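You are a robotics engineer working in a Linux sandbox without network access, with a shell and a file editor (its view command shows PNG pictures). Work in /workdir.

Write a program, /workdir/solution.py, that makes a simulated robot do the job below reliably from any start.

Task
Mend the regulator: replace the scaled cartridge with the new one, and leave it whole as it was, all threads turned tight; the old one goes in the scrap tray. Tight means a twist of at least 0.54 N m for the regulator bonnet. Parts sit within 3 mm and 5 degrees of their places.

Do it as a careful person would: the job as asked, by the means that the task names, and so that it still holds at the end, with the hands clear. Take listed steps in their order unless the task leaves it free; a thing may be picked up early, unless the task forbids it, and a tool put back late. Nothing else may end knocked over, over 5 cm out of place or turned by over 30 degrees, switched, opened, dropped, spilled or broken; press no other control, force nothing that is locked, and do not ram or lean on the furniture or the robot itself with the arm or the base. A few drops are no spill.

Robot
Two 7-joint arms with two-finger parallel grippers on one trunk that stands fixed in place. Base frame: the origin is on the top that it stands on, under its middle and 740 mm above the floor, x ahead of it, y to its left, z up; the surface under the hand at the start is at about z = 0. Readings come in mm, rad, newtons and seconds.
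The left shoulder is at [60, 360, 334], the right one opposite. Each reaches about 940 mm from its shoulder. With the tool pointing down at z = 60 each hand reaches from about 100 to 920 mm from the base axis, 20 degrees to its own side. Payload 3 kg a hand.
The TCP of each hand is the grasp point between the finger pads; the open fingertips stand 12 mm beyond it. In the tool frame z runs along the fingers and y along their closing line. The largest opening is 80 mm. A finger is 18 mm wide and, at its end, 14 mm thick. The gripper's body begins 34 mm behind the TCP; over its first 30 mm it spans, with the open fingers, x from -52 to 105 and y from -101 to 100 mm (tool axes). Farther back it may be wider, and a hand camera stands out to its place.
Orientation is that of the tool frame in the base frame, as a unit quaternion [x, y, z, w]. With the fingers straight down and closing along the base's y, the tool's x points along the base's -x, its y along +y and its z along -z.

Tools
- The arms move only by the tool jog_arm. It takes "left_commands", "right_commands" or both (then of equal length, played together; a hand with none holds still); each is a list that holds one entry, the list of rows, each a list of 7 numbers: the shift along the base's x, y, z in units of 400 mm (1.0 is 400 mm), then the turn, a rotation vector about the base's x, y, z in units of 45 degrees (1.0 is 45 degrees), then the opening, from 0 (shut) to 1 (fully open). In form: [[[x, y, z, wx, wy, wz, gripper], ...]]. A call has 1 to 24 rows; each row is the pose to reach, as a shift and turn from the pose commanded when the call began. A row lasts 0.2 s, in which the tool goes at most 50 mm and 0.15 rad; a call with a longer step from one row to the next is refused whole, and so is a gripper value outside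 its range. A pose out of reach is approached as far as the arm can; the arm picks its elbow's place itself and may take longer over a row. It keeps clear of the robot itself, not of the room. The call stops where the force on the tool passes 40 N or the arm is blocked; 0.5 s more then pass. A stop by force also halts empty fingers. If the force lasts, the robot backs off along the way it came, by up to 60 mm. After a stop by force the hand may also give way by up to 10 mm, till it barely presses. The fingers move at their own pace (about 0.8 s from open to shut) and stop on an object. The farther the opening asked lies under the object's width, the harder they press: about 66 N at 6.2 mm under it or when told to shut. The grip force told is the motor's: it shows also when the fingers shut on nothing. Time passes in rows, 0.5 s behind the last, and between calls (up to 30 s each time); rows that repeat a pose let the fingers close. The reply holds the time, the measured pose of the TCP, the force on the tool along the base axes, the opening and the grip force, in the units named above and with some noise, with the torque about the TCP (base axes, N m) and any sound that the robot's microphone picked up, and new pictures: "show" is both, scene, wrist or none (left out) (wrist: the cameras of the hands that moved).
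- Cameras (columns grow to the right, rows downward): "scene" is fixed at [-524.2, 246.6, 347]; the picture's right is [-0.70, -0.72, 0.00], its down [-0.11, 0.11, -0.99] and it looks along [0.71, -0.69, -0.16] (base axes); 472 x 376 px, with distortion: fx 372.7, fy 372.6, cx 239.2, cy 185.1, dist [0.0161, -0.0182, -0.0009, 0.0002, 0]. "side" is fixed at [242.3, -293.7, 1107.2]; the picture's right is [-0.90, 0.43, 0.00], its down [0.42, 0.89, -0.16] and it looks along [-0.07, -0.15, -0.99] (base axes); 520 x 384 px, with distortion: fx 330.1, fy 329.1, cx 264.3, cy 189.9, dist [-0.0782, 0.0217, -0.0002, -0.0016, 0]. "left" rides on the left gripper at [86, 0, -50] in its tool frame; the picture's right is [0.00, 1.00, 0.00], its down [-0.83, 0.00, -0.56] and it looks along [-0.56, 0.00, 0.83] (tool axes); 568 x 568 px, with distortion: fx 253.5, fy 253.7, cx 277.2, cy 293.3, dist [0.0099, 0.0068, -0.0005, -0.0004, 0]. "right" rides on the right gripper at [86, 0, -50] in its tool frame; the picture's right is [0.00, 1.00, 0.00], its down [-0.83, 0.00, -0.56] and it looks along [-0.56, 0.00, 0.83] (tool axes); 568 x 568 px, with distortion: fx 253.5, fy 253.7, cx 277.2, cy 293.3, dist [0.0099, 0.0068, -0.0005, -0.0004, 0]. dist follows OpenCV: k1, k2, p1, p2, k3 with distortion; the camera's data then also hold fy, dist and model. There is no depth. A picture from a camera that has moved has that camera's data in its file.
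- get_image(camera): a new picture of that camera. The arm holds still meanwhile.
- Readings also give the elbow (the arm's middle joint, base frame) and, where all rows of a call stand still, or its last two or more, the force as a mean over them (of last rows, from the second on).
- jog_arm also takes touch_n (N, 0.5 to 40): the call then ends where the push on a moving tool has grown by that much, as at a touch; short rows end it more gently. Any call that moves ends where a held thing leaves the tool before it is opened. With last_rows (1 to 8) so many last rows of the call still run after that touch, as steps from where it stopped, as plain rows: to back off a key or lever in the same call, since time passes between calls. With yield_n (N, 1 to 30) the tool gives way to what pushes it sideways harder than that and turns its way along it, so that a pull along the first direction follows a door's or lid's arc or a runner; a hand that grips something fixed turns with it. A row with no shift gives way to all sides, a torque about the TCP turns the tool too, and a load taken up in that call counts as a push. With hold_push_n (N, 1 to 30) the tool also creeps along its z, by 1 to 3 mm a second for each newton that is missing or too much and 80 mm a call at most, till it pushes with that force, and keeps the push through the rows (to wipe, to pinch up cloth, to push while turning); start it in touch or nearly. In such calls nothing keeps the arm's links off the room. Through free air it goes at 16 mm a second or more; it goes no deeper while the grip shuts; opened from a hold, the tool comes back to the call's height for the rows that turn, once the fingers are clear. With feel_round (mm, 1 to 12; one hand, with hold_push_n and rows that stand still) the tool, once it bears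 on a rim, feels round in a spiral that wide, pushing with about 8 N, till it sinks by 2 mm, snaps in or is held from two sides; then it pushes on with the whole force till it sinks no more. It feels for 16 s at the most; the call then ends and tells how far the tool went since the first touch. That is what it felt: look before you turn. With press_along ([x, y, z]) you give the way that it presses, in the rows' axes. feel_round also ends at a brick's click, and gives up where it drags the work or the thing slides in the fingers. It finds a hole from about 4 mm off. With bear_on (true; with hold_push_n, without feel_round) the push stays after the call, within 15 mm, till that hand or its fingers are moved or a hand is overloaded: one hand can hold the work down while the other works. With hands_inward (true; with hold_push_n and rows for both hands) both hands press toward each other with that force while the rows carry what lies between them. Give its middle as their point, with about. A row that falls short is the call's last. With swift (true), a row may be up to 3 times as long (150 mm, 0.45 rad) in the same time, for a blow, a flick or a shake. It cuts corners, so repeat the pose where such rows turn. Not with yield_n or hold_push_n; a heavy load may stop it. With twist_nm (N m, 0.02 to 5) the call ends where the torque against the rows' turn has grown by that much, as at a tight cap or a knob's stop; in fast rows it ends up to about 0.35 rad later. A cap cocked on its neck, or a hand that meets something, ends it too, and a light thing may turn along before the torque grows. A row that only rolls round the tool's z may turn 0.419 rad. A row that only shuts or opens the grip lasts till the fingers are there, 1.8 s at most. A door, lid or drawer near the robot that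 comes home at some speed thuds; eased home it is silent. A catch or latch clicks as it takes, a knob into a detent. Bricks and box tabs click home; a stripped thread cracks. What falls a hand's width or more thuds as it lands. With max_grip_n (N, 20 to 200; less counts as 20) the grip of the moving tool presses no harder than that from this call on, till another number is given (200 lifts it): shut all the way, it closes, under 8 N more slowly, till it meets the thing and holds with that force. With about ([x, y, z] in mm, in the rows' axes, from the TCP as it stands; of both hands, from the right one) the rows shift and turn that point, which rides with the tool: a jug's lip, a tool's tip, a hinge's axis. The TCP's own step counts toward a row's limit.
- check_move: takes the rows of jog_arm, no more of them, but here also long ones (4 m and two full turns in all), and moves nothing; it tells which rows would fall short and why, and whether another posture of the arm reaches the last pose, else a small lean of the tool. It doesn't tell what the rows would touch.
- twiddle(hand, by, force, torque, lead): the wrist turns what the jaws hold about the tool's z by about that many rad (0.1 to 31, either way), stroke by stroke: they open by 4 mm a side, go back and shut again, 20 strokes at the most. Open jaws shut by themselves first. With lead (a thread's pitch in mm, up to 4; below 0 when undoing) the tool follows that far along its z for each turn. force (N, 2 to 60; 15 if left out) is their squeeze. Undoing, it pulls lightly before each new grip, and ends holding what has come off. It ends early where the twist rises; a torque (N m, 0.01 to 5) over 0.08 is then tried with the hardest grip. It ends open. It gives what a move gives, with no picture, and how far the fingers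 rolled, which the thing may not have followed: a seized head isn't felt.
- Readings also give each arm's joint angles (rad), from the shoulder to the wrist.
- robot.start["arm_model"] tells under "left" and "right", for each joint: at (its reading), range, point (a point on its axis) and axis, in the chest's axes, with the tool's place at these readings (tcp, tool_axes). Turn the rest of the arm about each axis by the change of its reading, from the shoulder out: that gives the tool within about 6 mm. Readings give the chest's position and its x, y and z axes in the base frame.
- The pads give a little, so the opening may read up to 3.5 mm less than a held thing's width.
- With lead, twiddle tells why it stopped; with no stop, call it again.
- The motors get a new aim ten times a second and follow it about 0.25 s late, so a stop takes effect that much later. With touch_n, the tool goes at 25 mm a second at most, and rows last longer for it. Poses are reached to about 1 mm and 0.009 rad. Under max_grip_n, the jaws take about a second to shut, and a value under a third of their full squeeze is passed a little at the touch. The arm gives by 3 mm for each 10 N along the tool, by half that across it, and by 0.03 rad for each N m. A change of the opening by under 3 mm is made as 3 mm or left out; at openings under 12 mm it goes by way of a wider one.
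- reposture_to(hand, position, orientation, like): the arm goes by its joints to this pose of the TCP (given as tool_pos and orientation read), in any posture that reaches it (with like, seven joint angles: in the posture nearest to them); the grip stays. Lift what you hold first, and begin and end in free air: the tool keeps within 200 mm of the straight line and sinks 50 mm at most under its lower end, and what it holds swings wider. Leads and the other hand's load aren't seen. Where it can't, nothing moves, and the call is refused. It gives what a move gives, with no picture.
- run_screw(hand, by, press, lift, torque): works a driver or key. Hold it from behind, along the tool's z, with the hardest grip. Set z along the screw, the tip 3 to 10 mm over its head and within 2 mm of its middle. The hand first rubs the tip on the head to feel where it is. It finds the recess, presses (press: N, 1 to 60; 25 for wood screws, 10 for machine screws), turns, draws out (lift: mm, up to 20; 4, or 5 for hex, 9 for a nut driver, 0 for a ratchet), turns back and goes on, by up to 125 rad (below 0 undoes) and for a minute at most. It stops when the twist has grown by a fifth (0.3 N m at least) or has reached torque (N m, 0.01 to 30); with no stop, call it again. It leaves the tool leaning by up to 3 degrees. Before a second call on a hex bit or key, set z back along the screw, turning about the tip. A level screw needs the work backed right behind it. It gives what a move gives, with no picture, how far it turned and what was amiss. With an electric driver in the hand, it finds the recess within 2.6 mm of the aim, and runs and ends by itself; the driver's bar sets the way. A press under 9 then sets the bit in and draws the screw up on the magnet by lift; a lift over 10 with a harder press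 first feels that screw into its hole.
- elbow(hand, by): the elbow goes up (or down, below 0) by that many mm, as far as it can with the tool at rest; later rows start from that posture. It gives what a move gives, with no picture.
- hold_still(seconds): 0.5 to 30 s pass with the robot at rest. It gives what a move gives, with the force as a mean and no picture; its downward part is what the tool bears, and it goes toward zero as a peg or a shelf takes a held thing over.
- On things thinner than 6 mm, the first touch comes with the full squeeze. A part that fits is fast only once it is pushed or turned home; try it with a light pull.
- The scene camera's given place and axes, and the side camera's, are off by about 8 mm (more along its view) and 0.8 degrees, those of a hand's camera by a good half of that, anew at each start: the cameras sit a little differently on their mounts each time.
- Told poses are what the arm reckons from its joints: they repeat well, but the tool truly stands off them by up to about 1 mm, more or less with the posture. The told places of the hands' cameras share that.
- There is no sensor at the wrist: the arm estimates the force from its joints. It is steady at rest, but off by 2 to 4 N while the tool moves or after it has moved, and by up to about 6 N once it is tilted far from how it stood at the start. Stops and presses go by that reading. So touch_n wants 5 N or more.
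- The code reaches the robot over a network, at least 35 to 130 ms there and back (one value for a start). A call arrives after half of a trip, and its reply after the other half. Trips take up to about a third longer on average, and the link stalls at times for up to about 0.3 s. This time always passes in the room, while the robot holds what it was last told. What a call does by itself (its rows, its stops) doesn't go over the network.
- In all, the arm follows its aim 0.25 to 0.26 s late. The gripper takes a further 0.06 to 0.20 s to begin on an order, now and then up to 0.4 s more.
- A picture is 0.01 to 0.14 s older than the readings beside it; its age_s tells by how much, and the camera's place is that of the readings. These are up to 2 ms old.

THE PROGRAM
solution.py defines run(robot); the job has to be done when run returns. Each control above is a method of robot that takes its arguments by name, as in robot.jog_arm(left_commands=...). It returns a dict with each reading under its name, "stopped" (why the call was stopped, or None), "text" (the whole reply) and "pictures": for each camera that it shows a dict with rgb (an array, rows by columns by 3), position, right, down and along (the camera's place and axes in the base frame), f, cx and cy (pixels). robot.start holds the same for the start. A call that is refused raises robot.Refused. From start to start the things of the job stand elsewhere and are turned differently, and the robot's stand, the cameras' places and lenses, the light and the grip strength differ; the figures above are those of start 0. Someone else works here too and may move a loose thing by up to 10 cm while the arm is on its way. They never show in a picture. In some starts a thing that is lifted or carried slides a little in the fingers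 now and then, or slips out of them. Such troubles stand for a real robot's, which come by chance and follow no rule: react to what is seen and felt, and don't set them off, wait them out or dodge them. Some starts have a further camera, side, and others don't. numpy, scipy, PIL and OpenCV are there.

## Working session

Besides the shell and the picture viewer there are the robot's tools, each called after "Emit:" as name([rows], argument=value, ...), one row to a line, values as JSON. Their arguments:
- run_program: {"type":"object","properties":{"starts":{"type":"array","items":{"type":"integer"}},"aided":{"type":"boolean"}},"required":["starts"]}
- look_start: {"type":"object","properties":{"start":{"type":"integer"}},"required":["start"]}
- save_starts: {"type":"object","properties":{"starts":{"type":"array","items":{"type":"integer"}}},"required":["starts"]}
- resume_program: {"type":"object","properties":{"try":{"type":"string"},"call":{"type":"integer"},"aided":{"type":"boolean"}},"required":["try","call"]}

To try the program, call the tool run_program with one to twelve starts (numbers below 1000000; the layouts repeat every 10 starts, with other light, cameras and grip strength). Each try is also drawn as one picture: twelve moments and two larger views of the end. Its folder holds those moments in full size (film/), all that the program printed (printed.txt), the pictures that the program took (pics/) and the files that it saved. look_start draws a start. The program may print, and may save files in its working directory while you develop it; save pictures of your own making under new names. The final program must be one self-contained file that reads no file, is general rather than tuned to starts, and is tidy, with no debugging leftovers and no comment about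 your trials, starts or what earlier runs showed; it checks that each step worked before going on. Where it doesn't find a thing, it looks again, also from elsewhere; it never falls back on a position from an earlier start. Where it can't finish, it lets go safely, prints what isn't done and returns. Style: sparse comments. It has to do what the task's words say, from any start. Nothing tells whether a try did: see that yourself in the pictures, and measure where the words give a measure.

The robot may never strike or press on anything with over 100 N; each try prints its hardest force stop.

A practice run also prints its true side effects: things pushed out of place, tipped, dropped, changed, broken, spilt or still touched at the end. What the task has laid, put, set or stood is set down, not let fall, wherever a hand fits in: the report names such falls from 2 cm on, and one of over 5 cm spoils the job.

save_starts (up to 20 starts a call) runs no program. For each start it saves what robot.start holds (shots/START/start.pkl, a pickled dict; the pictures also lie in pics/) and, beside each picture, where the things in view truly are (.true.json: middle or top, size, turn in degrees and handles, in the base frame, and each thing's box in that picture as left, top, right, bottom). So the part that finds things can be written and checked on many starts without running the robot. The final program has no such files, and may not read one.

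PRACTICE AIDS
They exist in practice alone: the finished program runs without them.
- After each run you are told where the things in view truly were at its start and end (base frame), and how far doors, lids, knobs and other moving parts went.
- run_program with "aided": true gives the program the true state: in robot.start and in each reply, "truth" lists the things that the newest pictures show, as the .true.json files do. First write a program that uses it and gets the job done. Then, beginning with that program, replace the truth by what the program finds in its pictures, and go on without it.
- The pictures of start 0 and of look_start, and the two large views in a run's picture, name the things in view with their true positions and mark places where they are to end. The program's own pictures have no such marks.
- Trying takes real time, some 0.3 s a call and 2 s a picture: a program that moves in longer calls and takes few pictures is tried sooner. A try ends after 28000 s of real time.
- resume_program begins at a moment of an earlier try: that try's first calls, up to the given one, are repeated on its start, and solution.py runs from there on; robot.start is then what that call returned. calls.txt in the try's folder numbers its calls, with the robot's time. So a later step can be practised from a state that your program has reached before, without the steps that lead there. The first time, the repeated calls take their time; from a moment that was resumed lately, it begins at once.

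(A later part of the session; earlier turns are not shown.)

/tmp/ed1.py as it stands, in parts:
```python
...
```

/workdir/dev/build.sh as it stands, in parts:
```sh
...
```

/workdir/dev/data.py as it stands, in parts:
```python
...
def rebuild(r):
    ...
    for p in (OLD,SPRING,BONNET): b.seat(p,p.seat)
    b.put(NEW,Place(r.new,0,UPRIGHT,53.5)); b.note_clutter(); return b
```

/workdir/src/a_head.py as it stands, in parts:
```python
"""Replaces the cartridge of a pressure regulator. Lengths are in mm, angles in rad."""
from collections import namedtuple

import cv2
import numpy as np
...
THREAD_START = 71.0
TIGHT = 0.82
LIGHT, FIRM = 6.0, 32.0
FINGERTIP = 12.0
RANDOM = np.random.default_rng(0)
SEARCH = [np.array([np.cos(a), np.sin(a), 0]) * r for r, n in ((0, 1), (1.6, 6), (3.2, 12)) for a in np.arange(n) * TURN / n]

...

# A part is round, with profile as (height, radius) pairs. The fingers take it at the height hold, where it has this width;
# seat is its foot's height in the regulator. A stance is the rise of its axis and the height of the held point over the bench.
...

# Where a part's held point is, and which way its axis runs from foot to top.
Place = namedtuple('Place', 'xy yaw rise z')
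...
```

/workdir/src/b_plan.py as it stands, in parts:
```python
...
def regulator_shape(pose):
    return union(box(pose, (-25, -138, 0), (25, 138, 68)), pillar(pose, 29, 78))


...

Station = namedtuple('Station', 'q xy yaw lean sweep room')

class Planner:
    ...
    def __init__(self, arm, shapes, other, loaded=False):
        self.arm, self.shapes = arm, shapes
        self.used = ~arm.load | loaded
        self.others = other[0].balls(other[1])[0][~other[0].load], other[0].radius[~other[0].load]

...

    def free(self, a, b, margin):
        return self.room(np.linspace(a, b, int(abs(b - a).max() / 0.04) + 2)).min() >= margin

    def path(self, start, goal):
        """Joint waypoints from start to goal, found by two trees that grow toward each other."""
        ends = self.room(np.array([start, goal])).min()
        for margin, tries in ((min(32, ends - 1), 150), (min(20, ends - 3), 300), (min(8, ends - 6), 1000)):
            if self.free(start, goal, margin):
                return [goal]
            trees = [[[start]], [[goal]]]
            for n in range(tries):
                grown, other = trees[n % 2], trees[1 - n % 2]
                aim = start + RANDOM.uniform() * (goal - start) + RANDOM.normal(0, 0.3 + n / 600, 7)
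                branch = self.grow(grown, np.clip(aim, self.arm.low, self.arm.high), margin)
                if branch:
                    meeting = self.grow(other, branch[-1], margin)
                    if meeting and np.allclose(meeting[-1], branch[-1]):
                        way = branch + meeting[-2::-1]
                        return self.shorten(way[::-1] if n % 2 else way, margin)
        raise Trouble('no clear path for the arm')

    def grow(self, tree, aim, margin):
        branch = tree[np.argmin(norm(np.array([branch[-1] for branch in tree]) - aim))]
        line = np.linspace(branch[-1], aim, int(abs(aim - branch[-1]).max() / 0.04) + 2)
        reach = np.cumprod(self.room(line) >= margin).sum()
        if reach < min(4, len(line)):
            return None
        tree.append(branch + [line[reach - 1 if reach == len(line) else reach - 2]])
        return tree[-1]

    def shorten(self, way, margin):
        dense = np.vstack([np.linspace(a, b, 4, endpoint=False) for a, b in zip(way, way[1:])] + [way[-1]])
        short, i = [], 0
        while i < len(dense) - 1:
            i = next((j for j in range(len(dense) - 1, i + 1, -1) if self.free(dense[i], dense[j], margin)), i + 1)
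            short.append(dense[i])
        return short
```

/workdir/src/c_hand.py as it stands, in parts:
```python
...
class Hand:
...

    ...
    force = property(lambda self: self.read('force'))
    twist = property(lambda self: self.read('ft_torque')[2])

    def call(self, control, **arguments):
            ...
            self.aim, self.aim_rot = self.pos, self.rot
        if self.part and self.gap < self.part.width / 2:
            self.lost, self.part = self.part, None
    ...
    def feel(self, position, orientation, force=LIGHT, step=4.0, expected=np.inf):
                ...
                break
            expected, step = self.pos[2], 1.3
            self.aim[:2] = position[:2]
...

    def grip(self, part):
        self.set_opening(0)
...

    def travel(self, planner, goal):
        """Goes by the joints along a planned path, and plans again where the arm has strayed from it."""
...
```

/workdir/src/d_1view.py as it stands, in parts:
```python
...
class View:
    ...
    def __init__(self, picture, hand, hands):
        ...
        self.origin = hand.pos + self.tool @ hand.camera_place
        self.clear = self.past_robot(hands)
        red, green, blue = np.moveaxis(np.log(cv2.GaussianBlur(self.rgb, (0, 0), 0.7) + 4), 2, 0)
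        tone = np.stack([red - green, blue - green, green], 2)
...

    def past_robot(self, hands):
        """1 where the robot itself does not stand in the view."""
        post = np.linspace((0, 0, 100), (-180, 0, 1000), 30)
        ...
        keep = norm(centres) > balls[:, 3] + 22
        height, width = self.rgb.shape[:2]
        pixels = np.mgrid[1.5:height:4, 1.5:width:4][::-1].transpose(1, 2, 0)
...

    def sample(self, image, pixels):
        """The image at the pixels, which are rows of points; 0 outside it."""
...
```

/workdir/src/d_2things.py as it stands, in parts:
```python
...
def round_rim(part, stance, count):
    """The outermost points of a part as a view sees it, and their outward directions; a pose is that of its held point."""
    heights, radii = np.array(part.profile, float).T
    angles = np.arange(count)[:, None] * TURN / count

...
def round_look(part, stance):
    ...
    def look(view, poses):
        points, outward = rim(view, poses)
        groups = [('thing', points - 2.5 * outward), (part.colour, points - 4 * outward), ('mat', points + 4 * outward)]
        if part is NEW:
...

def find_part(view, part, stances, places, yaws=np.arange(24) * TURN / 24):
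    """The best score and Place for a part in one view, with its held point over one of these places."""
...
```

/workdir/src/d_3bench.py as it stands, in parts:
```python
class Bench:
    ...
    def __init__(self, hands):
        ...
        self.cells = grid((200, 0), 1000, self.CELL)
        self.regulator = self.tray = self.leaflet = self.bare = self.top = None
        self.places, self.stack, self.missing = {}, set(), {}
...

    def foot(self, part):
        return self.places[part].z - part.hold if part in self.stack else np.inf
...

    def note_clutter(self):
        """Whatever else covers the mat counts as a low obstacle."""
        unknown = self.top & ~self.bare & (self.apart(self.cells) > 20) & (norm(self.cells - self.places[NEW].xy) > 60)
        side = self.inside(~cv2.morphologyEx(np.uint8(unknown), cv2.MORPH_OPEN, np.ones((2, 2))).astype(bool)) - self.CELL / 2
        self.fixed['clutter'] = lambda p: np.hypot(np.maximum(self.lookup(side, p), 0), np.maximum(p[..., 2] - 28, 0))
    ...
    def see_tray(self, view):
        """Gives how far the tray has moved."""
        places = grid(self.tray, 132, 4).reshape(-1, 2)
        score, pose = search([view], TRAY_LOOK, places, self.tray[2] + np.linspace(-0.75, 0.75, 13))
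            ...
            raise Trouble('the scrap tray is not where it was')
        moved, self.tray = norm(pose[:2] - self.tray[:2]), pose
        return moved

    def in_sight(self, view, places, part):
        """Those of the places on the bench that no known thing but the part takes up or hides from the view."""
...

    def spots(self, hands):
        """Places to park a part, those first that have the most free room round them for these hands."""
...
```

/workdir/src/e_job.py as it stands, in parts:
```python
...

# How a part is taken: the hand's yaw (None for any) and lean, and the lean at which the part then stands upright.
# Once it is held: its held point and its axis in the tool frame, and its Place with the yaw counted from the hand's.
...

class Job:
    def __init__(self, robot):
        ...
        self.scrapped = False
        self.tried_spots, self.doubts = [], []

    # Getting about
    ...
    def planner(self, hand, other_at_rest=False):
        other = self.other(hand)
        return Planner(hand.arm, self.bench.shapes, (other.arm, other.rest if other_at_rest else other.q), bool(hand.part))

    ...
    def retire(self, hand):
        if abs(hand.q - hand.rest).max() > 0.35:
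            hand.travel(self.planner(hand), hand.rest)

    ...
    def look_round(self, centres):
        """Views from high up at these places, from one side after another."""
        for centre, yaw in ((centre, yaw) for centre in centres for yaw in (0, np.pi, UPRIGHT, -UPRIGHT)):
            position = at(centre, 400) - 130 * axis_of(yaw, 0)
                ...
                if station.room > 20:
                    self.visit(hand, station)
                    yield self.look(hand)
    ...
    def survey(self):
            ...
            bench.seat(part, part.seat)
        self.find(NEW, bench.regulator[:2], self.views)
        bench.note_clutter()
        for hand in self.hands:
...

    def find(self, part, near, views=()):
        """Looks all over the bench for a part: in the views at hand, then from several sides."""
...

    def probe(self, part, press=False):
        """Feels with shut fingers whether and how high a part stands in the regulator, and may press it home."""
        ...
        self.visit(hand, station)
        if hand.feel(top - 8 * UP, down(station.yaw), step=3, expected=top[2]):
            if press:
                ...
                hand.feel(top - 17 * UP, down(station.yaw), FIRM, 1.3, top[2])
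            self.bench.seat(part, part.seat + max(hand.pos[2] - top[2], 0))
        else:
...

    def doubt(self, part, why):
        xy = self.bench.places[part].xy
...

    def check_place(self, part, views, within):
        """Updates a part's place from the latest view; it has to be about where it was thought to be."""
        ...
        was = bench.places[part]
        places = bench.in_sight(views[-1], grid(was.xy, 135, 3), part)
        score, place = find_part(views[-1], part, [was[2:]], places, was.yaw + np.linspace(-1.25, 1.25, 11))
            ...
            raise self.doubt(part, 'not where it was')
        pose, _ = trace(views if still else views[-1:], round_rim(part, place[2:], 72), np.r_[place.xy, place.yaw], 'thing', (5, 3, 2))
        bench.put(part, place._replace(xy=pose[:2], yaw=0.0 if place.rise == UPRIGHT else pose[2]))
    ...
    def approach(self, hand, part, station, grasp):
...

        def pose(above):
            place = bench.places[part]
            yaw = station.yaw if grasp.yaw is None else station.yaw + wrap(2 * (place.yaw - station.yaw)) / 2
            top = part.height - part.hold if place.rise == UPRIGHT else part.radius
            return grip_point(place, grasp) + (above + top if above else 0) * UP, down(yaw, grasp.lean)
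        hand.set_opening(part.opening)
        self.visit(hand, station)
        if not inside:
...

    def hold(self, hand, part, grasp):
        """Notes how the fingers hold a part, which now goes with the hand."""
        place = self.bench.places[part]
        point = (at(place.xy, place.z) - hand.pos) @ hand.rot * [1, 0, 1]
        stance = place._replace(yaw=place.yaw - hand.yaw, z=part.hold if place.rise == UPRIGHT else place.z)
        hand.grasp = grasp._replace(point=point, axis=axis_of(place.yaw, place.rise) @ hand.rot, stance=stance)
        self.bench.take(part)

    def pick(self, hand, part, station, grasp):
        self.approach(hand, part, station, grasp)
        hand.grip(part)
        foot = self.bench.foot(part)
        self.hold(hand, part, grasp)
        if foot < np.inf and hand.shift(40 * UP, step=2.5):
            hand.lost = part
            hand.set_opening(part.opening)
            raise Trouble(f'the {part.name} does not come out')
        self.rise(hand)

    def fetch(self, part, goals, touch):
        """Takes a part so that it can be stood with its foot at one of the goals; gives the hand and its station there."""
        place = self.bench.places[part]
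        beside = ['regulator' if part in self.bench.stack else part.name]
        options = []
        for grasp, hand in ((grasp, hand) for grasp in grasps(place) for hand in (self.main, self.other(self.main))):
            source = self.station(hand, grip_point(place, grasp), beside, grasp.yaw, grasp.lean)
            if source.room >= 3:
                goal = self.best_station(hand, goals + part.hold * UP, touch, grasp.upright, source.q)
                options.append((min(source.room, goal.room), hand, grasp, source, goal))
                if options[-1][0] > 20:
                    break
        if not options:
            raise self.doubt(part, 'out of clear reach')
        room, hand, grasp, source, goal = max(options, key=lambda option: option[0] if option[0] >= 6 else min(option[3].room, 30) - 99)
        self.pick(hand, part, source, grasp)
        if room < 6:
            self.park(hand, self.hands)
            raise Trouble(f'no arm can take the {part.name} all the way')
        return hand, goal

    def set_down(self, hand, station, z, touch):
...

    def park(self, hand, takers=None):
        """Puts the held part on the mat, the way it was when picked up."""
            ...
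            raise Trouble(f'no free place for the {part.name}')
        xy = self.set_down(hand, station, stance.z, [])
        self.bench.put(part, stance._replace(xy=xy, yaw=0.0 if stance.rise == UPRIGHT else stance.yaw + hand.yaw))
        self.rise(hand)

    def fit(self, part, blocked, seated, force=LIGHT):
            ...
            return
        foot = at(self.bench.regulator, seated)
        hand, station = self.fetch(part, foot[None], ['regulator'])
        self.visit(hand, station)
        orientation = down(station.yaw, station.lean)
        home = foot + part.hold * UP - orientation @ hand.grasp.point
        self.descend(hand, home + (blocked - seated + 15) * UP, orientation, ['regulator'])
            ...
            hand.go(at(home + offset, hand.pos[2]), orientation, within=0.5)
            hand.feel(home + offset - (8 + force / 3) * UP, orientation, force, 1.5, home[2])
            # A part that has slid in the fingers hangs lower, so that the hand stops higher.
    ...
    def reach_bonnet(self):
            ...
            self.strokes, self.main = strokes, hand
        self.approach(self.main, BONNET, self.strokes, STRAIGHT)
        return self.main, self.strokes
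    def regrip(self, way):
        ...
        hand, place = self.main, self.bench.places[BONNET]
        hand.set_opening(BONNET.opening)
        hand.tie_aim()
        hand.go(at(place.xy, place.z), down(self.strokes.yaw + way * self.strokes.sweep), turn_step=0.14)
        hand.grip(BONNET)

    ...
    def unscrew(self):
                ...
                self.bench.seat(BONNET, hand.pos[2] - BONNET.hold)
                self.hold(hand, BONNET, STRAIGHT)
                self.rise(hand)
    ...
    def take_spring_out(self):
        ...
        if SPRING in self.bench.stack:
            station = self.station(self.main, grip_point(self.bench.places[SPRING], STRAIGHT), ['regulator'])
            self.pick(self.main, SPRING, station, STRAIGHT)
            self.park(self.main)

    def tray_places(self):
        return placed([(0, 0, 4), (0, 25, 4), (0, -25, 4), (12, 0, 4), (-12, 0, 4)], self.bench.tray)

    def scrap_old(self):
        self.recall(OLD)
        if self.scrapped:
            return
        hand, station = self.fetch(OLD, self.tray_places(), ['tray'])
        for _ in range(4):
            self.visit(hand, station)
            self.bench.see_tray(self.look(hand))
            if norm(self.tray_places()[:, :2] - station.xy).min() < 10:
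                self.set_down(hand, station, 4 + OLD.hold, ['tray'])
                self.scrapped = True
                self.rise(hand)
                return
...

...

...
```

View /workdir/view/a.png

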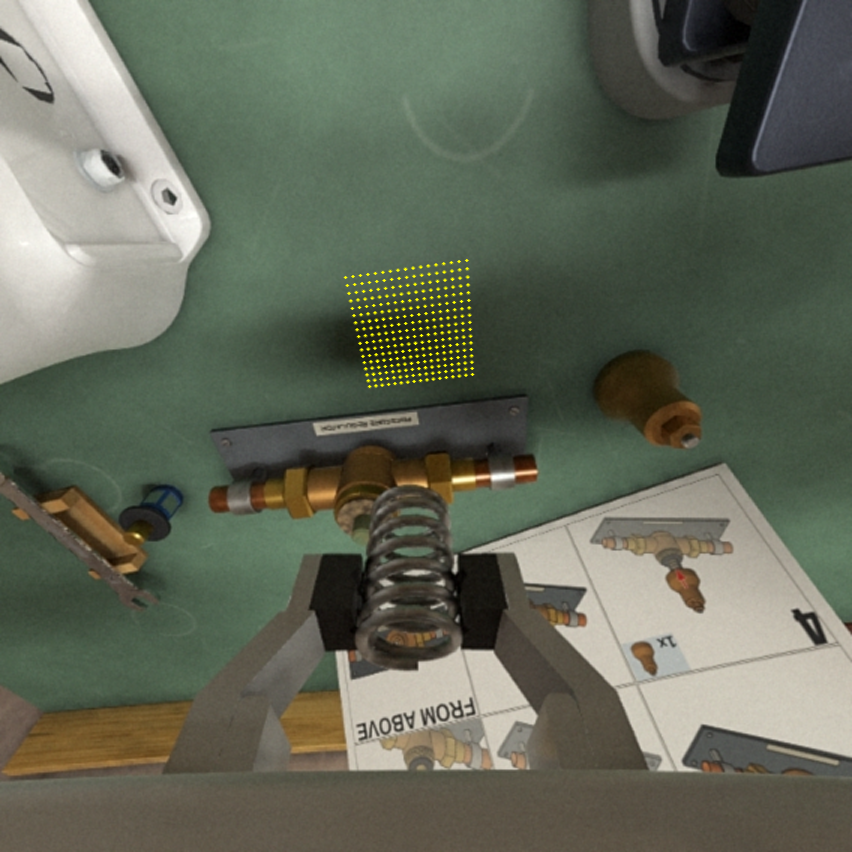

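```bash
cd /workdir; cat > /tmp/c6.py <<'E'
import sys; sys.path.insert(0,'/workdir/dev')
from data import *
r=Run('/workdir/runs/013_start48'); calibrate(r); v=r.view(8)
px=v.project(np.c_[grid((144,-152),40,5).reshape(-1,2),np.zeros(289)][None]); t=v.sample(v.layers['thing'],px)[0]; print([(t>x).mean() for x in (.4,.6,.8,.95)])
r=Run('/workdir/runs/013_start43'); b=rebuild(r)
ims=[]
for i in range(8,len(r.recs)):
    v=r.view(i); c=np.array([453,75,18.])
    s,p=find_part(v,OLD,OLD.stances[1:],grid(c,40,3).reshape(-1,2)); print(i,round(s,2),p)
    if s>0.2 and len(ims)<4:
        im=big(v,4); g=round_look(OLD,OLD.stances[1])(v,np.array([[*p.xy,p.yaw]]))
        for (l,q),col in zip(g,[(0,0,255),(255,0,0),(0,255,255),(255,0,255)]): dots(im,v,q,col,r=2,k=4)
        ims.append(crop(im,v,c,200,k=4))
cv2.imwrite('view/a.png',np.hstack(ims))
E
python3 /tmp/c6.py
```

```text
[np.float64(0.2837370242214533), np.float64(0.2041522491349481), np.float64(0.11764705882352941), np.float64(0.03806228373702422)]
8 0.64 Place(xy=array([478.,  79.]), yaw=np.float64(0.19513272113248273), rise=0.15, z=22)
9 0.71 Place(xy=array([481.,  83.]), yaw=np.float64(0.19513272113248273), rise=0.15, z=22)
10 0.63 Place(xy=array([481.,  83.]), yaw=np.float64(0.19513272113248273), rise=0.15, z=22)
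11 0.71 Place(xy=array([481.,  84.]), yaw=np.float64(0.2617993877991494), rise=0.15, z=22)
12 0.6 Place(xy=array([482.,  84.]), yaw=np.float64(0.19513272113248273), rise=0.15, z=22)
13 0.7 Place(xy=array([482.,  85.]), yaw=np.float64(0.19513272113248273), rise=0.15, z=22)
14 0.72 Place(xy=array([475.,  81.]), yaw=np.float64(0.19513272113248273), rise=0.15, z=22)
15 0.62 Place(xy=array([427.,  65.]), yaw=np.float64(3.665191429188092), rise=0.15, z=22)
16 0.75 Place(xy=array([429.,  52.]), yaw=np.float64(3.993657483653908), rise=0.15, z=22)
17 0.8 Place(xy=array([482.,  87.]), yaw=np.float64(0.32846605446581606), rise=0.15, z=22)
18 0.0 None
```

View /workdir/view/a.png

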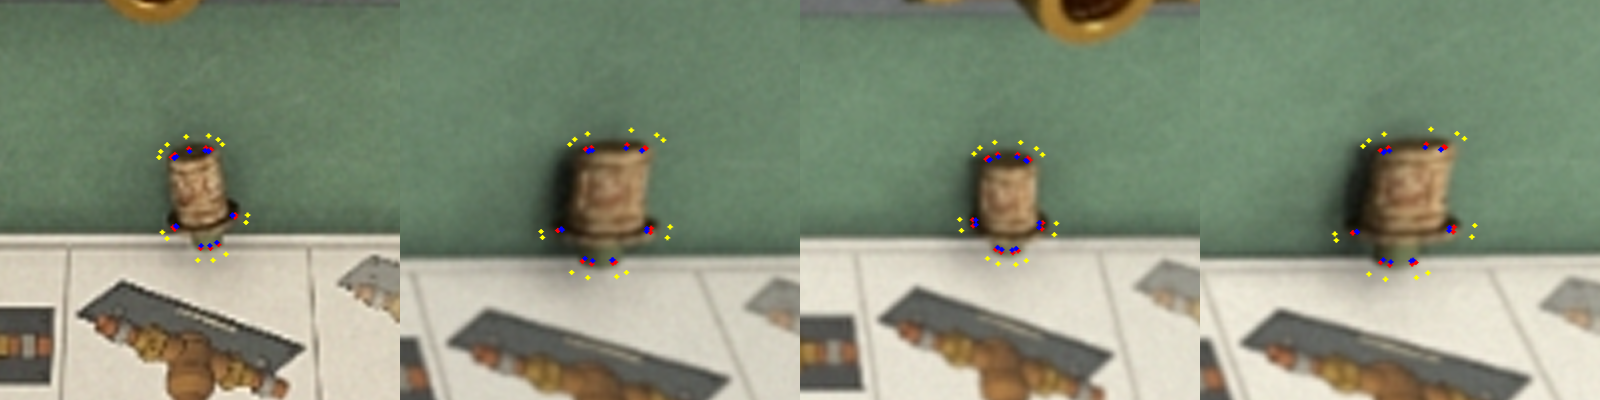

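```bash
cd /workdir; cp -r src /tmp/src_013; cat > /tmp/e.py <<'E'
exec(open('/tmp/ed1.py').read())
def between(f,a,b,new):
    s=open(f).read(); i=s.index(a); j=s.index(b,i) if b else len(s); open(f,'w').write(s[:i]+new+s[j:])
sub(A,"TIGHT = 0.82","TIGHT = 0.88")
between(A,"# A part is round","# Where a part's held",'''# A part is round, with profile as (height, radius) pairs. The fingers take it at the height hold, where it has this width, or
# else at its waist, a (height, width) pair; seat is its foot's height in the regulator. A stance is the rise of its axis and
# the height of the held point over the bench.
Part = namedtuple('Part', 'name radius height hold width waist seat profile colour stances')
BONNET = Part('bonnet', 28, 82, 56, 33.8, (7, 55), 65, ((0.8, 27.5), (13.4, 28), (60, 17.7), (75.6, 8.9), (81.8, 3.1)), 'brass',
              ((UPRIGHT, 56), (-0.21, 18)))
SPRING = Part('spring', 12, 42, 33, 24.3, (21, 24.3), 78, ((1, 12), (41, 12)), 'grey', ((UPRIGHT, 33), (0, 13)))
NEW = Part('new cartridge', 20, 56, 53.5, 14.5, (22, 27), 38, ((-1, 13), (36.6, 19.5), (38.8, 19.4), (54.6, 8.3)), 'grey',
           ((UPRIGHT, 53.5), (0.15, 22)))
# Verdigris makes the old cartridge's stem look like the mat.
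OLD = NEW._replace(name='old cartridge', profile=NEW.profile[:-1], colour='thing')

''')
sub(B,"return union(box(pose, (-25, -138, 0), (25, 138, 68)), pillar(pose, 29, 78))","return union(box(pose, (-45, -130, 0), (45, 130, 5)), box(pose, (-25, -138, 0), (25, 138, 68)), pillar(pose, 29, 78))")
sub(B,'''    heights, radii = np.array(part.profile, float).T
    centres =''','''    heights = np.linspace(part.profile[0][0], part.profile[-1][0], 7)
    radii = np.interp(heights, *zip(*part.profile))
    centres =''')
sub(B,"self.arm, self.shapes = arm, shapes\n","self.arm, self.shapes, self.loaded = arm, shapes, loaded\n")
between(B,"    def free(self, a, b, margin):",None,'''    def path(self, start, goal):
        """Joint waypoints from start to goal. A load goes the straight way where it can, else the shortest of a few."""
        ends = np.array([start, goal])
        rooms = self.room(ends)
        for margin, tries in ((22, 0),) * self.loaded + ((32, 150), (20, 300), (8, 1000)):
            def clear(q):
                near_an_end = (rooms - 40 / margin + margin * abs(q[:, None] - ends).max(2)).min(1)
                return self.room(q) >= np.minimum(margin, near_an_end)
            if clear(line(start, goal)).all():
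                return [goal]
            way = self.detour(start, goal, clear, tries)
            if way:
                ways = filter(None, [way] + [self.detour(start, goal, clear, tries // 2) for _ in range(5 * self.loaded)])
                return min(ways, key=self.length)[1:]
        raise Trouble('no clear path for the arm')

    def length(self, way):
        places = self.arm.motion(np.vstack([line(a, b) for a, b in zip(way, way[1:])]))[0]
        return norm(np.diff(places, axis=0) * [1, 1, 2]).sum()

    def detour(self, start, goal, clear, tries):
        """Grows a tree from each end until the two meet."""
        trees = [[[start]], [[goal]]]
        for n in range(tries):
            grown, other = trees[n % 2], trees[1 - n % 2]
            aim = start + RANDOM.uniform() * (goal - start) + RANDOM.normal(0, 0.3 + n / 600, 7)
            branch = grow(grown, np.clip(aim, self.arm.low, self.arm.high), clear)
            meeting = branch and grow(other, branch[-1], clear)
            if meeting and np.allclose(meeting[-1], branch[-1]):
                way = branch + meeting[-2::-1]
                return shorten(way[::-1] if n % 2 else way, clear)
        return None
''')
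sub(B,"Station = namedtuple(",'''def line(a, b):
    return np.linspace(a, b, int(abs(b - a).max() / 0.04) + 2)


def grow(tree, aim, clear):
    branch = tree[np.argmin(norm(np.array([branch[-1] for branch in tree]) - aim))]
    steps = line(branch[-1], aim)
    reach = np.cumprod(clear(steps)).sum()
    if reach < min(4, len(steps)):
        return None
    tree.append(branch + [steps[reach - 1 if reach == len(steps) else reach - 2]])
    return tree[-1]


def shorten(way, clear):
    dense = np.vstack([np.linspace(a, b, 4, endpoint=False) for a, b in zip(way, way[1:])] + [way[-1]])
    short, i = [dense[0]], 0
    while i < len(dense) - 1:
        i = next((j for j in range(len(dense) - 1, i + 1, -1) if clear(line(dense[i], dense[j])).all()), i + 1)
        short.append(dense[i])
    return short


Station = namedtuple(''')

sub(C,"if self.part and self.gap < self.part.width / 2:","if self.part and self.gap < 7:")
sub(C,"expected, step = self.pos[2], 1.3","expected, step = self.pos[2], min(step, 1.3)")
between(C,"    def grip(self, part):","    def travel(",'''    def open_for(self, width):
        self.set_opening(width + 24)

    def release(self):
        self.open_for(self.gap)

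    def grip(self, part, width):
        self.set_opening(0)
        if abs(self.gap - width) > 3:
            self.lost = part
            self.open_for(max(self.gap, width))
            raise Trouble(f'the fingers did not find the {part.name}')
        self.part = part

''')

sub(D1,"        self.clear = self.past_robot(hands)\n",'''        pixels = np.mgrid[1.5:self.rgb.shape[0]:4, 1.5:self.rgb.shape[1]:4][::-1].transpose(1, 2, 0)
        flat = cv2.undistortPoints(((pixels - self.middle) / self.focal).reshape(-1, 1, 2), np.eye(3), self.lens).reshape(pixels.shape)
        self.rays = unit(flat @ self.axes[:2] + self.axes[2])
        self.clear = self.full_size(~self.on_robot(hands) & (flat[..., 1] < 0.7))
''')
sub(D1,'''    def past_robot(self, hands):
        """1 where the robot itself does not stand in the view."""''','''    def full_size(self, mask):
        return cv2.resize(np.float32(mask), self.rgb.shape[1::-1])

    def on_robot(self, hands):
        """Which rays meet the robot itself or what it holds."""''')
between(D1,"        height, width = self.rgb.shape[:2]","    def sample(",'''        return (self.rays @ centres[keep].T > np.sqrt(norm(centres[keep]) ** 2 - balls[keep, 3] ** 2)).any(2)

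''')
sub(D2,"groups = [('thing', points - 2.5 * outward), (part.colour, points - 4 * outward), ('mat', points + 4 * outward)]","groups = [('unknown', points - 2.5 * outward), (part.colour, points - 4 * outward), ('ground', points + 4 * outward)]")
between(D2,"def find_part(",None,'''def find_part(views, part, stances, places, yaws=np.arange(24) * TURN / 24):
    """The best score and Place for a part, with its held point over one of these places."""
    best = 0.0, None
    near = [cv2.dilate(view.layers['unknown'] * view.clear, disc(1 + 22 * view.scale)) for view in views]
    for stance in stances:
        upright, points = stance[0] == UPRIGHT, np.insert(places, 2, stance[1], 1)[:, None]
        likely = places[np.max([view.sample(image, view.project(points))[:, 0] for view, image in zip(views, near)], 0) > 0.7]
        look = round_look(part, stance)
        score, pose = search(views, look, likely, [0] if upright else yaws)
        if score > 0.15:
            score, pose = search(views, look, grid(pose, 4, 1).reshape(-1, 2), [0] if upright else pose[2] + np.linspace(-0.2, 0.2, 7))
        if score > best[0]:
            best = score, Place(pose[:2], pose[2], *stance)
    return best
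''')
between(D3,"    def in_sight(","    def spots(",'''    def explain(self, view, part):
        """Tells in a view the things that are unknown, or may be the part, from the ground on which it may show."""
        known = union(*(shape for name, shape in self.shapes.items() if name != part.name))
        heights = np.r_[0:80:10, 80:min(280, view.origin[2] - 30):25][:, None, None, None]
        points = view.origin + view.rays * (heights - view.origin[2]) / np.minimum(view.rays[..., 2:], -0.05)
        covered = view.full_size((known(points).min(0) < 2) | ~self.lookup(self.top, points[0]))
        view.layers.update(unknown=view.layers['thing'] * (1 - covered), ground=np.maximum(view.layers['mat'], 0.7 * covered))

    def seek(self, part, views, near, reach, stances, *yaws):
        """The best score and Place for a part within reach of a place on the bench."""
        for view in views:
            self.explain(view, part)
        places = grid(near, reach, 4).reshape(-1, 2)
        return find_part(views, part, stances, places[self.lookup(self.top, places)], *yaws)

    def is_bare(self, view, xy):
        pixels = view.project(np.insert(grid(xy, 40, 5), 2, 0, -1))
        return (view.sample(view.layers['thing'] * view.clear, pixels) > 0.95).mean() < 0.12

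''')
sub(D3,'''    def foot(self, part):''','''    def height(self, part):
        """How high a part's held point is when it rests on the bench the way it does now."""
        return part.hold if self.places[part].rise == UPRIGHT else self.places[part].z

    def foot(self, part):''')
sub(D3,"self.regulator = self.tray = self.leaflet = self.bare = self.top = None","self.regulator = self.tray = self.leaflet = self.bare = self.top = None")

between(J,"# How a part is taken","class Job:",'''# How a part is taken: at which height of it and what width, with the hand's turn from its axis (None for any) and the hand's
# lean; final is the lean at which it is then put in its place (None if it cannot be). Once it is held: its held point and its
# axis in the tool frame, and its Place with the yaw counted from the hand's.
Grasp = namedtuple('Grasp', 'hold width turn lean final point axis stance', defaults=(None,) * 3)


def grasps(part, place):
    if place.rise == UPRIGHT:
        return [Grasp(part.hold, part.width, None, lean, lean) for lean in (0.0, 0.25, -0.35, 0.45)]
    tip = UPRIGHT - place.rise
    erecting = [Grasp(part.hold, part.width, turn, lean, lean + (tip if turn else -tip))
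                for turn, lean in ((np.pi, -0.3), (0, 0.7), (0, 0.5), (np.pi, 0.0), (0, 0.0))]
    holds = [(*part.waist, 0)] + [(part.height / 2, part.height, UPRIGHT)] * (part.height < 60)
    carrying = [Grasp(hold, width, turn + flip, lean, lean if part is OLD else None)
                for lean in (0.0, 0.4, 0.75) for hold, width, turn in holds for flip in (0, np.pi)]
    return carrying if part is OLD else erecting + carrying


def grip_point(part, place, grasp):
    """The TCP for a grasp; a leaning fingertip is kept off the part's shoulder and off the bench."""
    def reach(lean):
        return FINGERTIP * np.cos(lean) + 9 * abs(np.sin(lean))
    along = grasp.hold - part.hold or max(reach(grasp.final) - FINGERTIP, 0)
    point = at(place.xy, place.z) + along * axis_of(place.yaw, place.rise)
    return at(point, max(point[2], reach(grasp.lean) + 2))


''')
sub(J,"        self.tried_spots, self.doubts = [], []\n","        self.tried_spots = []\n")
sub(J,"(other.arm, other.rest if other_at_rest else other.q)","(other.arm, other.rest if other_at_rest and not other.resting else other.q)")
sub(J,"        if abs(hand.q - hand.rest).max() > 0.35:\n","        if not hand.resting:\n")
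sub(C,"    twist = property(","    resting = property(lambda self: abs(self.q - self.rest).max() < 0.35)\n    twist = property(")
between(J,"    def find(self, part, near, views=()):","    def probe(",'''    def find(self, part, near):
        """Looks all over the bench for a part. Two more views of what may be the part tell how it lies."""
        bench = self.bench
        for view in self.look_round([near + (0, side) for side in (0, -300, 300)]):
            score, place = bench.seek(part, [view], near, 800, part.stances)
            views = list(islice(self.look_round([place.xy]), 2)) if score > 0.25 else []
            if views:
                score, place = bench.seek(part, views, place.xy, 80, part.stances)
                if score > 0.33:
                    bench.put(part, place)
                    return
        raise Trouble(f'the {part.name} is not to be seen')

''')
sub(J,"for yaw in (0, np.pi, UPRIGHT, -UPRIGHT)):","for yaw in (0, UPRIGHT, -UPRIGHT, np.pi)):")
sub(J,"        self.find(NEW, bench.regulator[:2], self.views)\n",'''        score, place = max((bench.seek(NEW, [view], bench.regulator, 800, NEW.stances[:1]) for view in self.views), key=lambda found: found[0])
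        if score > 0.45:
            bench.put(NEW, place)
        else:
            self.find(NEW, bench.regulator[:2])
''')
sub(A,"from collections import namedtuple\n","from collections import namedtuple\nfrom itertools import islice\n")
between(J,"        if hand.feel(top - 8 * UP","            self.bench.seat(part, part.seat + max",'''        orientation = down(station.yaw)
        self.descend(hand, top + 42 * UP, orientation, ['regulator'])
        if hand.feel(top - 8 * UP, orientation, step=1.0, expected=top[2]):
            if press:
                hand.go(hand.pos + 2 * UP, orientation)
                hand.feel(top - 17 * UP, orientation, FIRM, 1.0, top[2])
''')
between(J,"    def doubt(","    def check_place(","")
between(J,"        places = bench.in_sight(views[-1]","        pose, _ = trace(views if still",'''        score, place = bench.seek(part, views[-1:], was.xy, 136, [was[2:]], was.yaw + np.linspace(-0.75, 0.75, 7))
        still = place and norm(place.xy - was.xy) < within and abs(wrap(place.yaw - was.yaw)) < 0.3
        if score < (0.2 if still else 0.33 if was.rise == UPRIGHT else 0.6):
            bench.lose(part, was.xy)
            raise Trouble(f'the {part.name} is not where it was')
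''')
between(J,"        def pose(above):","        self.visit(hand, station)",'''        def pose(above):
            place = bench.places[part]
            yaw = station.yaw if grasp.turn is None else place.yaw + grasp.turn
            top = part.height - part.hold if place.rise == UPRIGHT else part.radius
            return grip_point(part, place, grasp) + (above + top if above else 0) * UP, down(yaw, grasp.lean)
        hand.open_for(grasp.width)
''')
between(J,"    def hold(self","    def park(",'''    def hold(self, hand, part, grasp):
        """Notes how the fingers hold a part, which now goes with the hand."""
        place = self.bench.places[part]
        hand.grasp = grasp._replace(point=(at(place.xy, place.z) - hand.pos) @ hand.rot, axis=axis_of(place.yaw, place.rise) @ hand.rot,
                                    stance=place._replace(yaw=place.yaw - hand.yaw, z=self.bench.height(part)))
        if grasp.hold == part.hold:
            hand.grasp.point[1] = 0
        self.bench.take(part)

    def pick(self, hand, part, station, grasp):
        self.approach(hand, part, station, grasp)
        hand.grip(part, grasp.width)
        inside = part in self.bench.stack
        self.hold(hand, part, grasp)
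        if inside and hand.shift(40 * UP, step=2.5):
            hand.lost = part
            hand.release()
            raise Trouble(f'the {part.name} does not come out')
        self.rise(hand)

    def fetch(self, part, goals, touch):
        """Takes a part so that its held point can be put at one of the goals; gives the hand and its station there."""
        place = self.bench.places[part]
        beside = ['regulator' if part in self.bench.stack else part.name]
        options = []
        for grasp, hand in ((grasp, hand) for grasp in grasps(part, place) for hand in (self.main, self.other(self.main))):
            yaw = None if grasp.turn is None else place.yaw + grasp.turn
            source = self.station(hand, grip_point(part, place, grasp), beside, yaw, grasp.lean)
            if source.room >= 3:
                goal = grasp.final is not None and self.best_station(hand, goals, touch, grasp.final, source.q)
                room = min(source.room, goal.room) if goal and goal.room >= 6 else source.room / 100
                options.append((room, hand, grasp, source, goal))
                if (room if goal else source.room) > 20:
                    break
        if not options:
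            self.bench.lose(part, place.xy)
            raise Trouble(f'the {part.name} is out of clear reach')
        room, hand, grasp, source, goal = max(options, key=lambda option: option[0])
        self.pick(hand, part, source, grasp)
        if room < 3:
            self.park(hand, self.hands)
            raise Trouble(f'the {part.name} cannot be taken all the way')
        return hand, goal

    def set_down(self, hand, station, z, touch):
        """Lowers the held part until it rests, which should be on a top at the height z; gives its Place."""
        part, grasp, orientation = hand.part, hand.grasp, down(station.yaw, station.lean)
        position = at(station.xy, z + grasp.stance.z - (orientation @ grasp.point)[2])
        self.descend(hand, position + 18 * UP, orientation, touch)
        if not hand.feel(position - 12 * UP, orientation, step=0.8, expected=position[2]) or hand.pos[2] > position[2] + 14:
            raise Trouble(f'the {part.name} did not come to rest')
        yaw = 0.0 if grasp.stance.rise == UPRIGHT else grasp.stance.yaw + hand.yaw
        place = grasp.stance._replace(xy=(hand.pos + hand.rot @ grasp.point)[:2], yaw=yaw)
        hand.release()
        return place

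''')
sub(J,'''        xy = self.set_down(hand, station, stance.z, [])
        self.bench.put(part, stance._replace(xy=xy, yaw=0.0 if stance.rise == UPRIGHT else stance.yaw + hand.yaw))
''','''        self.bench.put(part, self.set_down(hand, station, 0, []))
''')
sub(J,'''        foot = at(self.bench.regulator, seated)
        hand, station = self.fetch(part, foot[None], ['regulator'])
''','''        goal = at(self.bench.regulator, seated + part.hold)
        hand, station = self.fetch(part, [goal], ['regulator'])
''')
sub(J,"home = foot + part.hold * UP - orientation","home = goal - orientation")
sub(J,"orientation, force, 1.5, home[2])","orientation, force, 1.0, home[2])")
sub(J,"hand.set_opening(part.opening)","hand.release()")
sub(J,"self.approach(self.main, BONNET, self.strokes, STRAIGHT)","self.approach(self.main, BONNET, self.strokes, straight(BONNET))")
sub(J,"hand.set_opening(BONNET.opening)","hand.open_for(BONNET.width)",0)
sub(J,"hand.grip(BONNET)","hand.grip(BONNET, BONNET.width)")
sub(J,"self.hold(hand, BONNET, STRAIGHT)","self.hold(hand, BONNET, straight(BONNET))")
sub(J,"grip_point(self.bench.places[SPRING], STRAIGHT)","at(self.bench.regulator, self.bench.places[SPRING].z)")
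sub(J,"self.pick(self.main, SPRING, station, STRAIGHT)","self.pick(self.main, SPRING, station, straight(SPRING))")
sub(J,"def grasps(part, place):\n    if place.rise == UPRIGHT:\n        return [Grasp(part.hold, part.width, None, lean, lean) for lean in (0.0, 0.25, -0.35, 0.45)]",
"def straight(part, lean=0.0):\n    return Grasp(part.hold, part.width, None, lean, lean)\n\n\ndef grasps(part, place):\n    if place.rise == UPRIGHT:\n        return [straight(part, lean) for lean in (0.0, 0.25, -0.35, 0.45)]")
between(J,"    def tray_places(self):","    def fit_new(",'''    def scrap_old(self):
        def places():
            return placed([(0, 0, 0), (0, 25, 0), (0, -25, 0), (12, 0, 0), (-12, 0, 0)], bench.tray) + (TRAY_FLOOR + height) * UP
        bench = self.bench
        self.recall(OLD)
        if self.scrapped:
            return
        height = bench.height(OLD)
        hand, station = self.fetch(OLD, places(), ['tray'])
        for _ in range(4):
            self.visit(hand, station)
            bench.see_tray(self.look(hand))
            if norm(places()[:, :2] - station.xy).min() < 10:
                self.set_down(hand, station, TRAY_FLOOR, ['tray'])
                self.scrapped = True
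                self.rise(hand)
                return
            station = self.best_station(hand, places(), ['tray'], station.lean)
        raise Trouble('the scrap tray does not stay in its place')

''')
sub(A,"FINGERTIP = 12.0\n","FINGERTIP = 12.0\nTRAY_FLOOR = 4.0\n")
sub(J,"hand.set_opening(hand.part.opening)","hand.release()",0)
sub(D3,'''        """Gives how far the tray has moved."""\n''',"")
sub(D3,'''        moved, self.tray = norm(pose[:2] - self.tray[:2]), pose
        return moved
''','''        self.tray = pose
''')
E
python3 /tmp/e.py && dev/build.sh dev && grep -n -E 'opening|STRAIGHT' src/*.py | head -20
cat > /tmp/c7.py <<'E'
import sys; sys.path.insert(0,'/workdir/dev')
from data import *
r=Run('/workdir/runs/013_start43'); b=rebuild(r)
b.take(OLD); b.put(BONNET,Place(np.array([319,-200.]),0,UPRIGHT,56)); b.put(SPRING,Place(np.array([416,504.]),0,UPRIGHT,33))
V=[r.view(i) for i in range(8,len(r.recs))]
for v in V:
    t=time.time(); print(b.seek(OLD,[v],np.array([300,50.]),800,OLD.stances),time.time()-t)
for a,c in zip(V,V[1:]): print(b.seek(OLD,[a,c],np.array([460,70.]),80,OLD.stances))
v=V[0]; cv2.imwrite('view/a.png',np.hstack([big(v,1.4),cv2.resize(np.uint8(255*np.dstack([v.layers['unknown']*v.clear,v.layers['ground']*v.clear,v.layers['unknown']*v.clear])),None,fx=1.4,fy=1.4)]))
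E
python3 /tmp/c7.py
```

```text
src/c_hand.py:18:        self.opening, self.aim, self.aim_rot = min(self.gap, 80), self.pos, self.rot
src/c_hand.py:53:        rows = [[*map(float, shift / 400), *map(float, turn / (np.pi / 4)), self.opening / 80] for shift, turn in zip(shifts, turns)]
src/c_hand.py:104:    def set_opening(self, opening):
src/c_hand.py:105:        self.opening = float(min(opening, 80))
src/c_hand.py:106:        if opening:
src/c_hand.py:111:        self.set_opening(width + 24)
src/c_hand.py:117:        self.set_opening(0)
src/e_job.py:171:        hand.set_opening(0)
(np.float32(0.77111304), Place(xy=array([478.,  81.]), yaw=np.float64(0.2617993877991494), rise=0.15, z=22)) 1.8225085735321045
(np.float32(0.5206323), Place(xy=array([ 357., -195.]), yaw=np.float64(0.0), rise=0.15, z=22)) 1.0990030765533447
(np.float32(0.49624255), Place(xy=array([ 362., -187.]), yaw=np.float64(0.5235987755982988), rise=0.15, z=22)) 1.5159082412719727
(np.float32(0.49211952), Place(xy=array([ 357., -207.]), yaw=np.float64(6.088052586047103), rise=0.15, z=22)) 1.026618480682373
(np.float32(0.5052898), Place(xy=array([ 306., -187.]), yaw=np.float64(2.9464599324573104), rise=0.15, z=22)) 1.4415552616119385
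(np.float32(0.505613), Place(xy=array([ 315., -222.]), yaw=np.float64(4.122123538119724), rise=0.15, z=22)) 1.3025257587432861
(np.float32(0.7473604), Place(xy=array([477.,  84.]), yaw=np.float64(0.2617993877991494), rise=0.15, z=22)) 1.0494484901428223
(np.float32(0.48469132), Place(xy=array([ 420., -314.]), yaw=np.float64(0.0), rise=0.15, z=22)) 1.632875680923462
(np.float32(0.9369731), Place(xy=array([478.,  80.]), yaw=np.float64(0.2617993877991494), rise=0.15, z=22)) 0.9995346069335938
(np.float32(0.7097018), Place(xy=array([479.,  80.]), yaw=np.float64(0.19513272113248273), rise=0.15, z=22)) 1.3715732097625732
(np.float32(0.49513945), Place(xy=array([ 348., -177.]), yaw=np.float64(0.652064830064115), rise=0.15, z=22)) 1.36039400100708
(np.float32(0.5607113), Place(xy=array([480.,  82.]), yaw=np.float64(0.2617993877991494), rise=0.15, z=22))
(np.float32(0.41506127), Place(xy=array([428.,  61.]), yaw=np.float64(3.926990816987241), rise=0.15, z=22))
(np.float32(0.4386101), Place(xy=array([483.,  82.]), yaw=np.float64(0.12846605446581605), rise=0.15, z=22))
(np.float32(0.43929577), Place(xy=array([483.,  82.]), yaw=np.float64(0.12846605446581605), rise=0.15, z=22))
(np.float32(0.42670736), Place(xy=array([484.,  77.]), yaw=np.float64(0.0), rise=0.15, z=22))
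(np.float32(0.5207915), Place(xy=array([481.,  85.]), yaw=np.float64(0.2617993877991494), rise=0.15, z=22))
(np.float32(0.5129161), Place(xy=array([481.,  85.]), yaw=np.float64(0.2617993877991494), rise=0.15, z=22))
(np.float32(0.6003882), Place(xy=array([481.,  84.]), yaw=np.float64(0.2617993877991494), rise=0.15, z=22))
(np.float32(0.8235461), Place(xy=array([480.,  78.]), yaw=np.float64(0.12846605446581605), rise=0.15, z=22))
(np.float32(0.7097018), Place(xy=array([479.,  80.]), yaw=np.float64(0.19513272113248273), rise=0.15, z=22))
```

View /workdir/view/a.png

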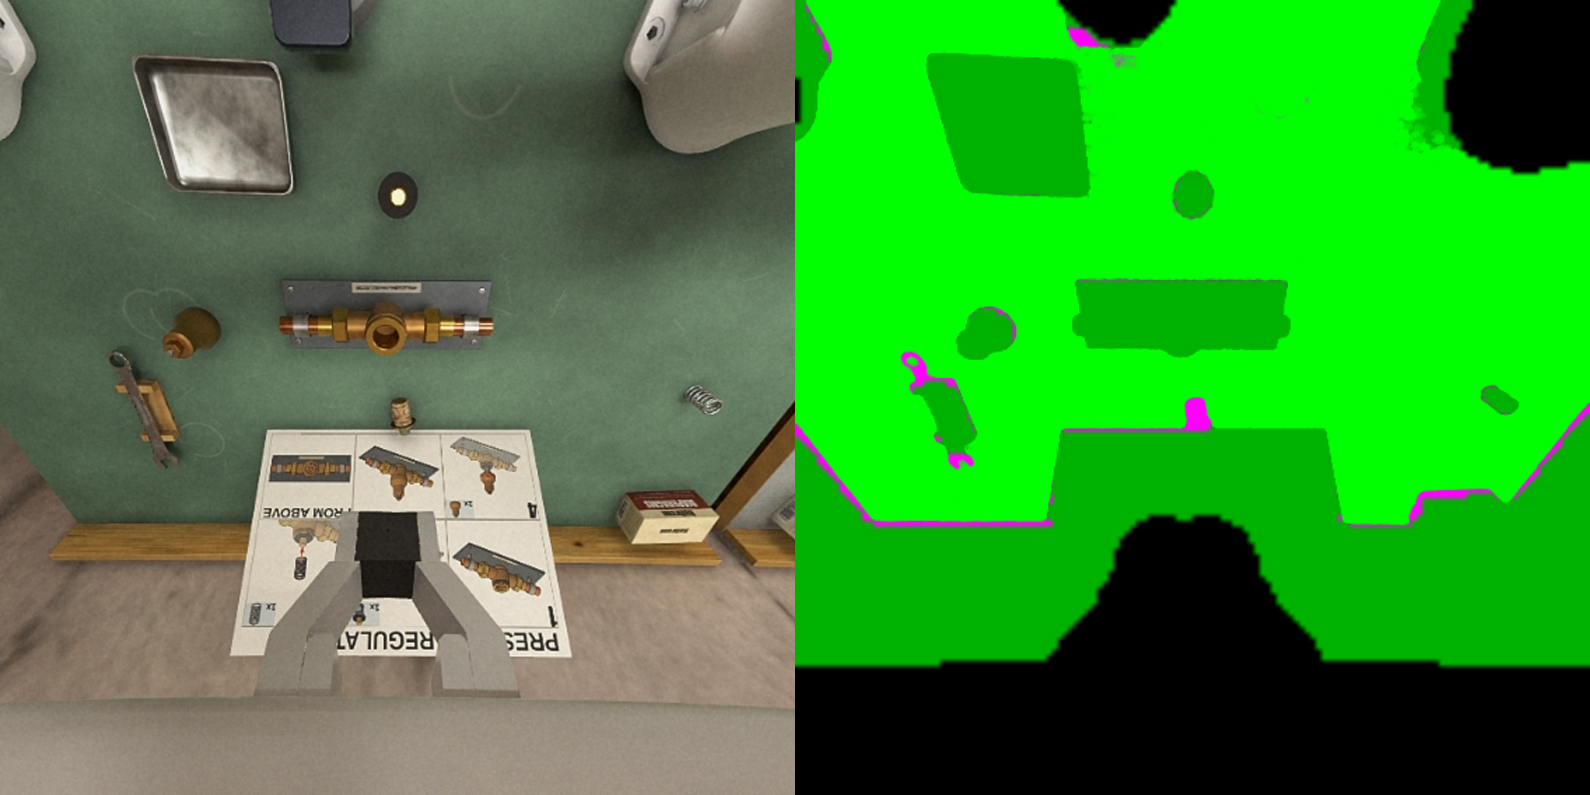

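```bash
cd /workdir; cat >> /tmp/ed1.py <<'E'
def between(f,a,b,new):
    s=open(f).read(); i=s.index(a); j=s.index(b,i) if b else len(s); open(f,'w').write(s[:i]+new+s[j:])
E
cat > /tmp/e.py <<'E'
exec(open('/tmp/ed1.py').read())
sub(D3,"        view.layers.update(unknown=view.layers['thing'] * (1 - covered), ground=np.maximum(view.layers['mat'], 0.7 * covered))",
"""        view.layers['unknown'] = cv2.morphologyEx(view.layers['thing'] * (1 - covered), cv2.MORPH_OPEN, disc(0.5 + 4.5 * view.scale))
        view.layers['ground'] = np.maximum(view.layers['mat'], 0.7 * covered)""")
sub(D3,'''    def note_clutter(self):
        """Whatever else covers the mat counts as a low obstacle."""
        unknown = self.top & ~self.bare & (self.apart(self.cells) > 20) & (norm(self.cells - self.places[NEW].xy) > 60)
''','''    def note_clutter(self, views):
        """Whatever else covers the mat counts as a low obstacle."""
        self.bare &= mat_map(views, self.cells, 22)[0]
        unknown = self.top & ~self.bare & (self.apart(self.cells) > 20)
''')
sub(J,"bench.note_clutter()","bench.note_clutter(self.views)")
sub(D2,'''        groups = [('unknown', points - 2.5 * outward), (part.colour, points - 4 * outward), ('ground', points + 4 * outward)]
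''','''        core = (points[:, ::2] + 2 * points.mean(1, keepdims=True)) / 3
        groups = [('unknown', np.hstack([points - 3 * outward, core])), (part.colour, points - 4 * outward), ('ground', points + 4 * outward)]
''')
E
python3 /tmp/e.py; sed -i 's/b.read(\[r.start_view(c) for c in (.right.,.left.)\]+\[r.view(i) for i in r.idx(.survey.)\])/V=[r.start_view(c) for c in ("right","left")]+[r.view(i) for i in r.idx("survey")][:4]; b.read(V); b.V=V/; s/b.note_clutter()/b.note_clutter(V)/' dev/data.py; python3 /tmp/c7.py
```

```text
(np.float32(0.7710688), Place(xy=array([478.,  82.]), yaw=np.float64(0.2617993877991494), rise=0.15, z=22)) 0.7873070240020752
(np.float32(0.6213241), Place(xy=array([482.,  82.]), yaw=np.float64(0.12846605446581605), rise=0.15, z=22)) 0.812518835067749
(np.float32(0.5147709), Place(xy=array([424.,  64.]), yaw=np.float64(3.7269908169872408), rise=0.15, z=22)) 0.7534656524658203
(np.float32(0.6196822), Place(xy=array([482.,  82.]), yaw=np.float64(0.12846605446581605), rise=0.15, z=22)) 0.8759071826934814
(np.float32(0.5358717), Place(xy=array([428.,  62.]), yaw=np.float64(3.926990816987241), rise=0.15, z=22)) 0.8110651969909668
(np.float32(0.5952514), Place(xy=array([482.,  79.]), yaw=np.float64(0.06666666666666665), rise=0.15, z=22)) 0.7289879322052002
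(np.float32(0.80277073), Place(xy=array([477.,  84.]), yaw=np.float64(0.2617993877991494), rise=0.15, z=22)) 0.7217626571655273
(np.float32(0.5097186), Place(xy=array([422.,  74.]), yaw=np.float64(3.141592653589793), rise=0.15, z=22)) 0.7900333404541016
(np.float32(0.9462211), Place(xy=array([477.,  79.]), yaw=np.float64(0.2617993877991494), rise=0.15, z=22)) 0.8235957622528076
(np.float32(0.7490347), Place(xy=array([480.,  79.]), yaw=np.float64(0.12846605446581605), rise=0.15, z=22)) 0.6998326778411865
(np.float32(0.11505923), Place(xy=array([ -52., -262.]), yaw=np.float64(6.021385919380436), rise=0.15, z=22)) 0.5623469352722168
(np.float32(0.6616014), Place(xy=array([480.,  80.]), yaw=np.float64(0.12846605446581605), rise=0.15, z=22))
(np.float32(0.519016), Place(xy=array([482.,  82.]), yaw=np.float64(0.12846605446581605), rise=0.15, z=22))
(np.float32(0.5182861), Place(xy=array([482.,  82.]), yaw=np.float64(0.12846605446581605), rise=0.15, z=22))
(np.float32(0.5415546), Place(xy=array([482.,  82.]), yaw=np.float64(0.12846605446581605), rise=0.15, z=22))
(np.float32(0.5405885), Place(xy=array([483.,  77.]), yaw=np.float64(0.0), rise=0.15, z=22))
(np.float32(0.6428224), Place(xy=array([481.,  82.]), yaw=np.float64(0.19513272113248273), rise=0.15, z=22))
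(np.float32(0.586787), Place(xy=array([481.,  84.]), yaw=np.float64(0.2617993877991494), rise=0.15, z=22))
(np.float32(0.66252685), Place(xy=array([481.,  84.]), yaw=np.float64(0.2617993877991494), rise=0.15, z=22))
(np.float32(0.84742135), Place(xy=array([480.,  79.]), yaw=np.float64(0.12846605446581605), rise=0.15, z=22))
(np.float32(0.7490347), Place(xy=array([480.,  79.]), yaw=np.float64(0.12846605446581605), rise=0.15, z=22))
```

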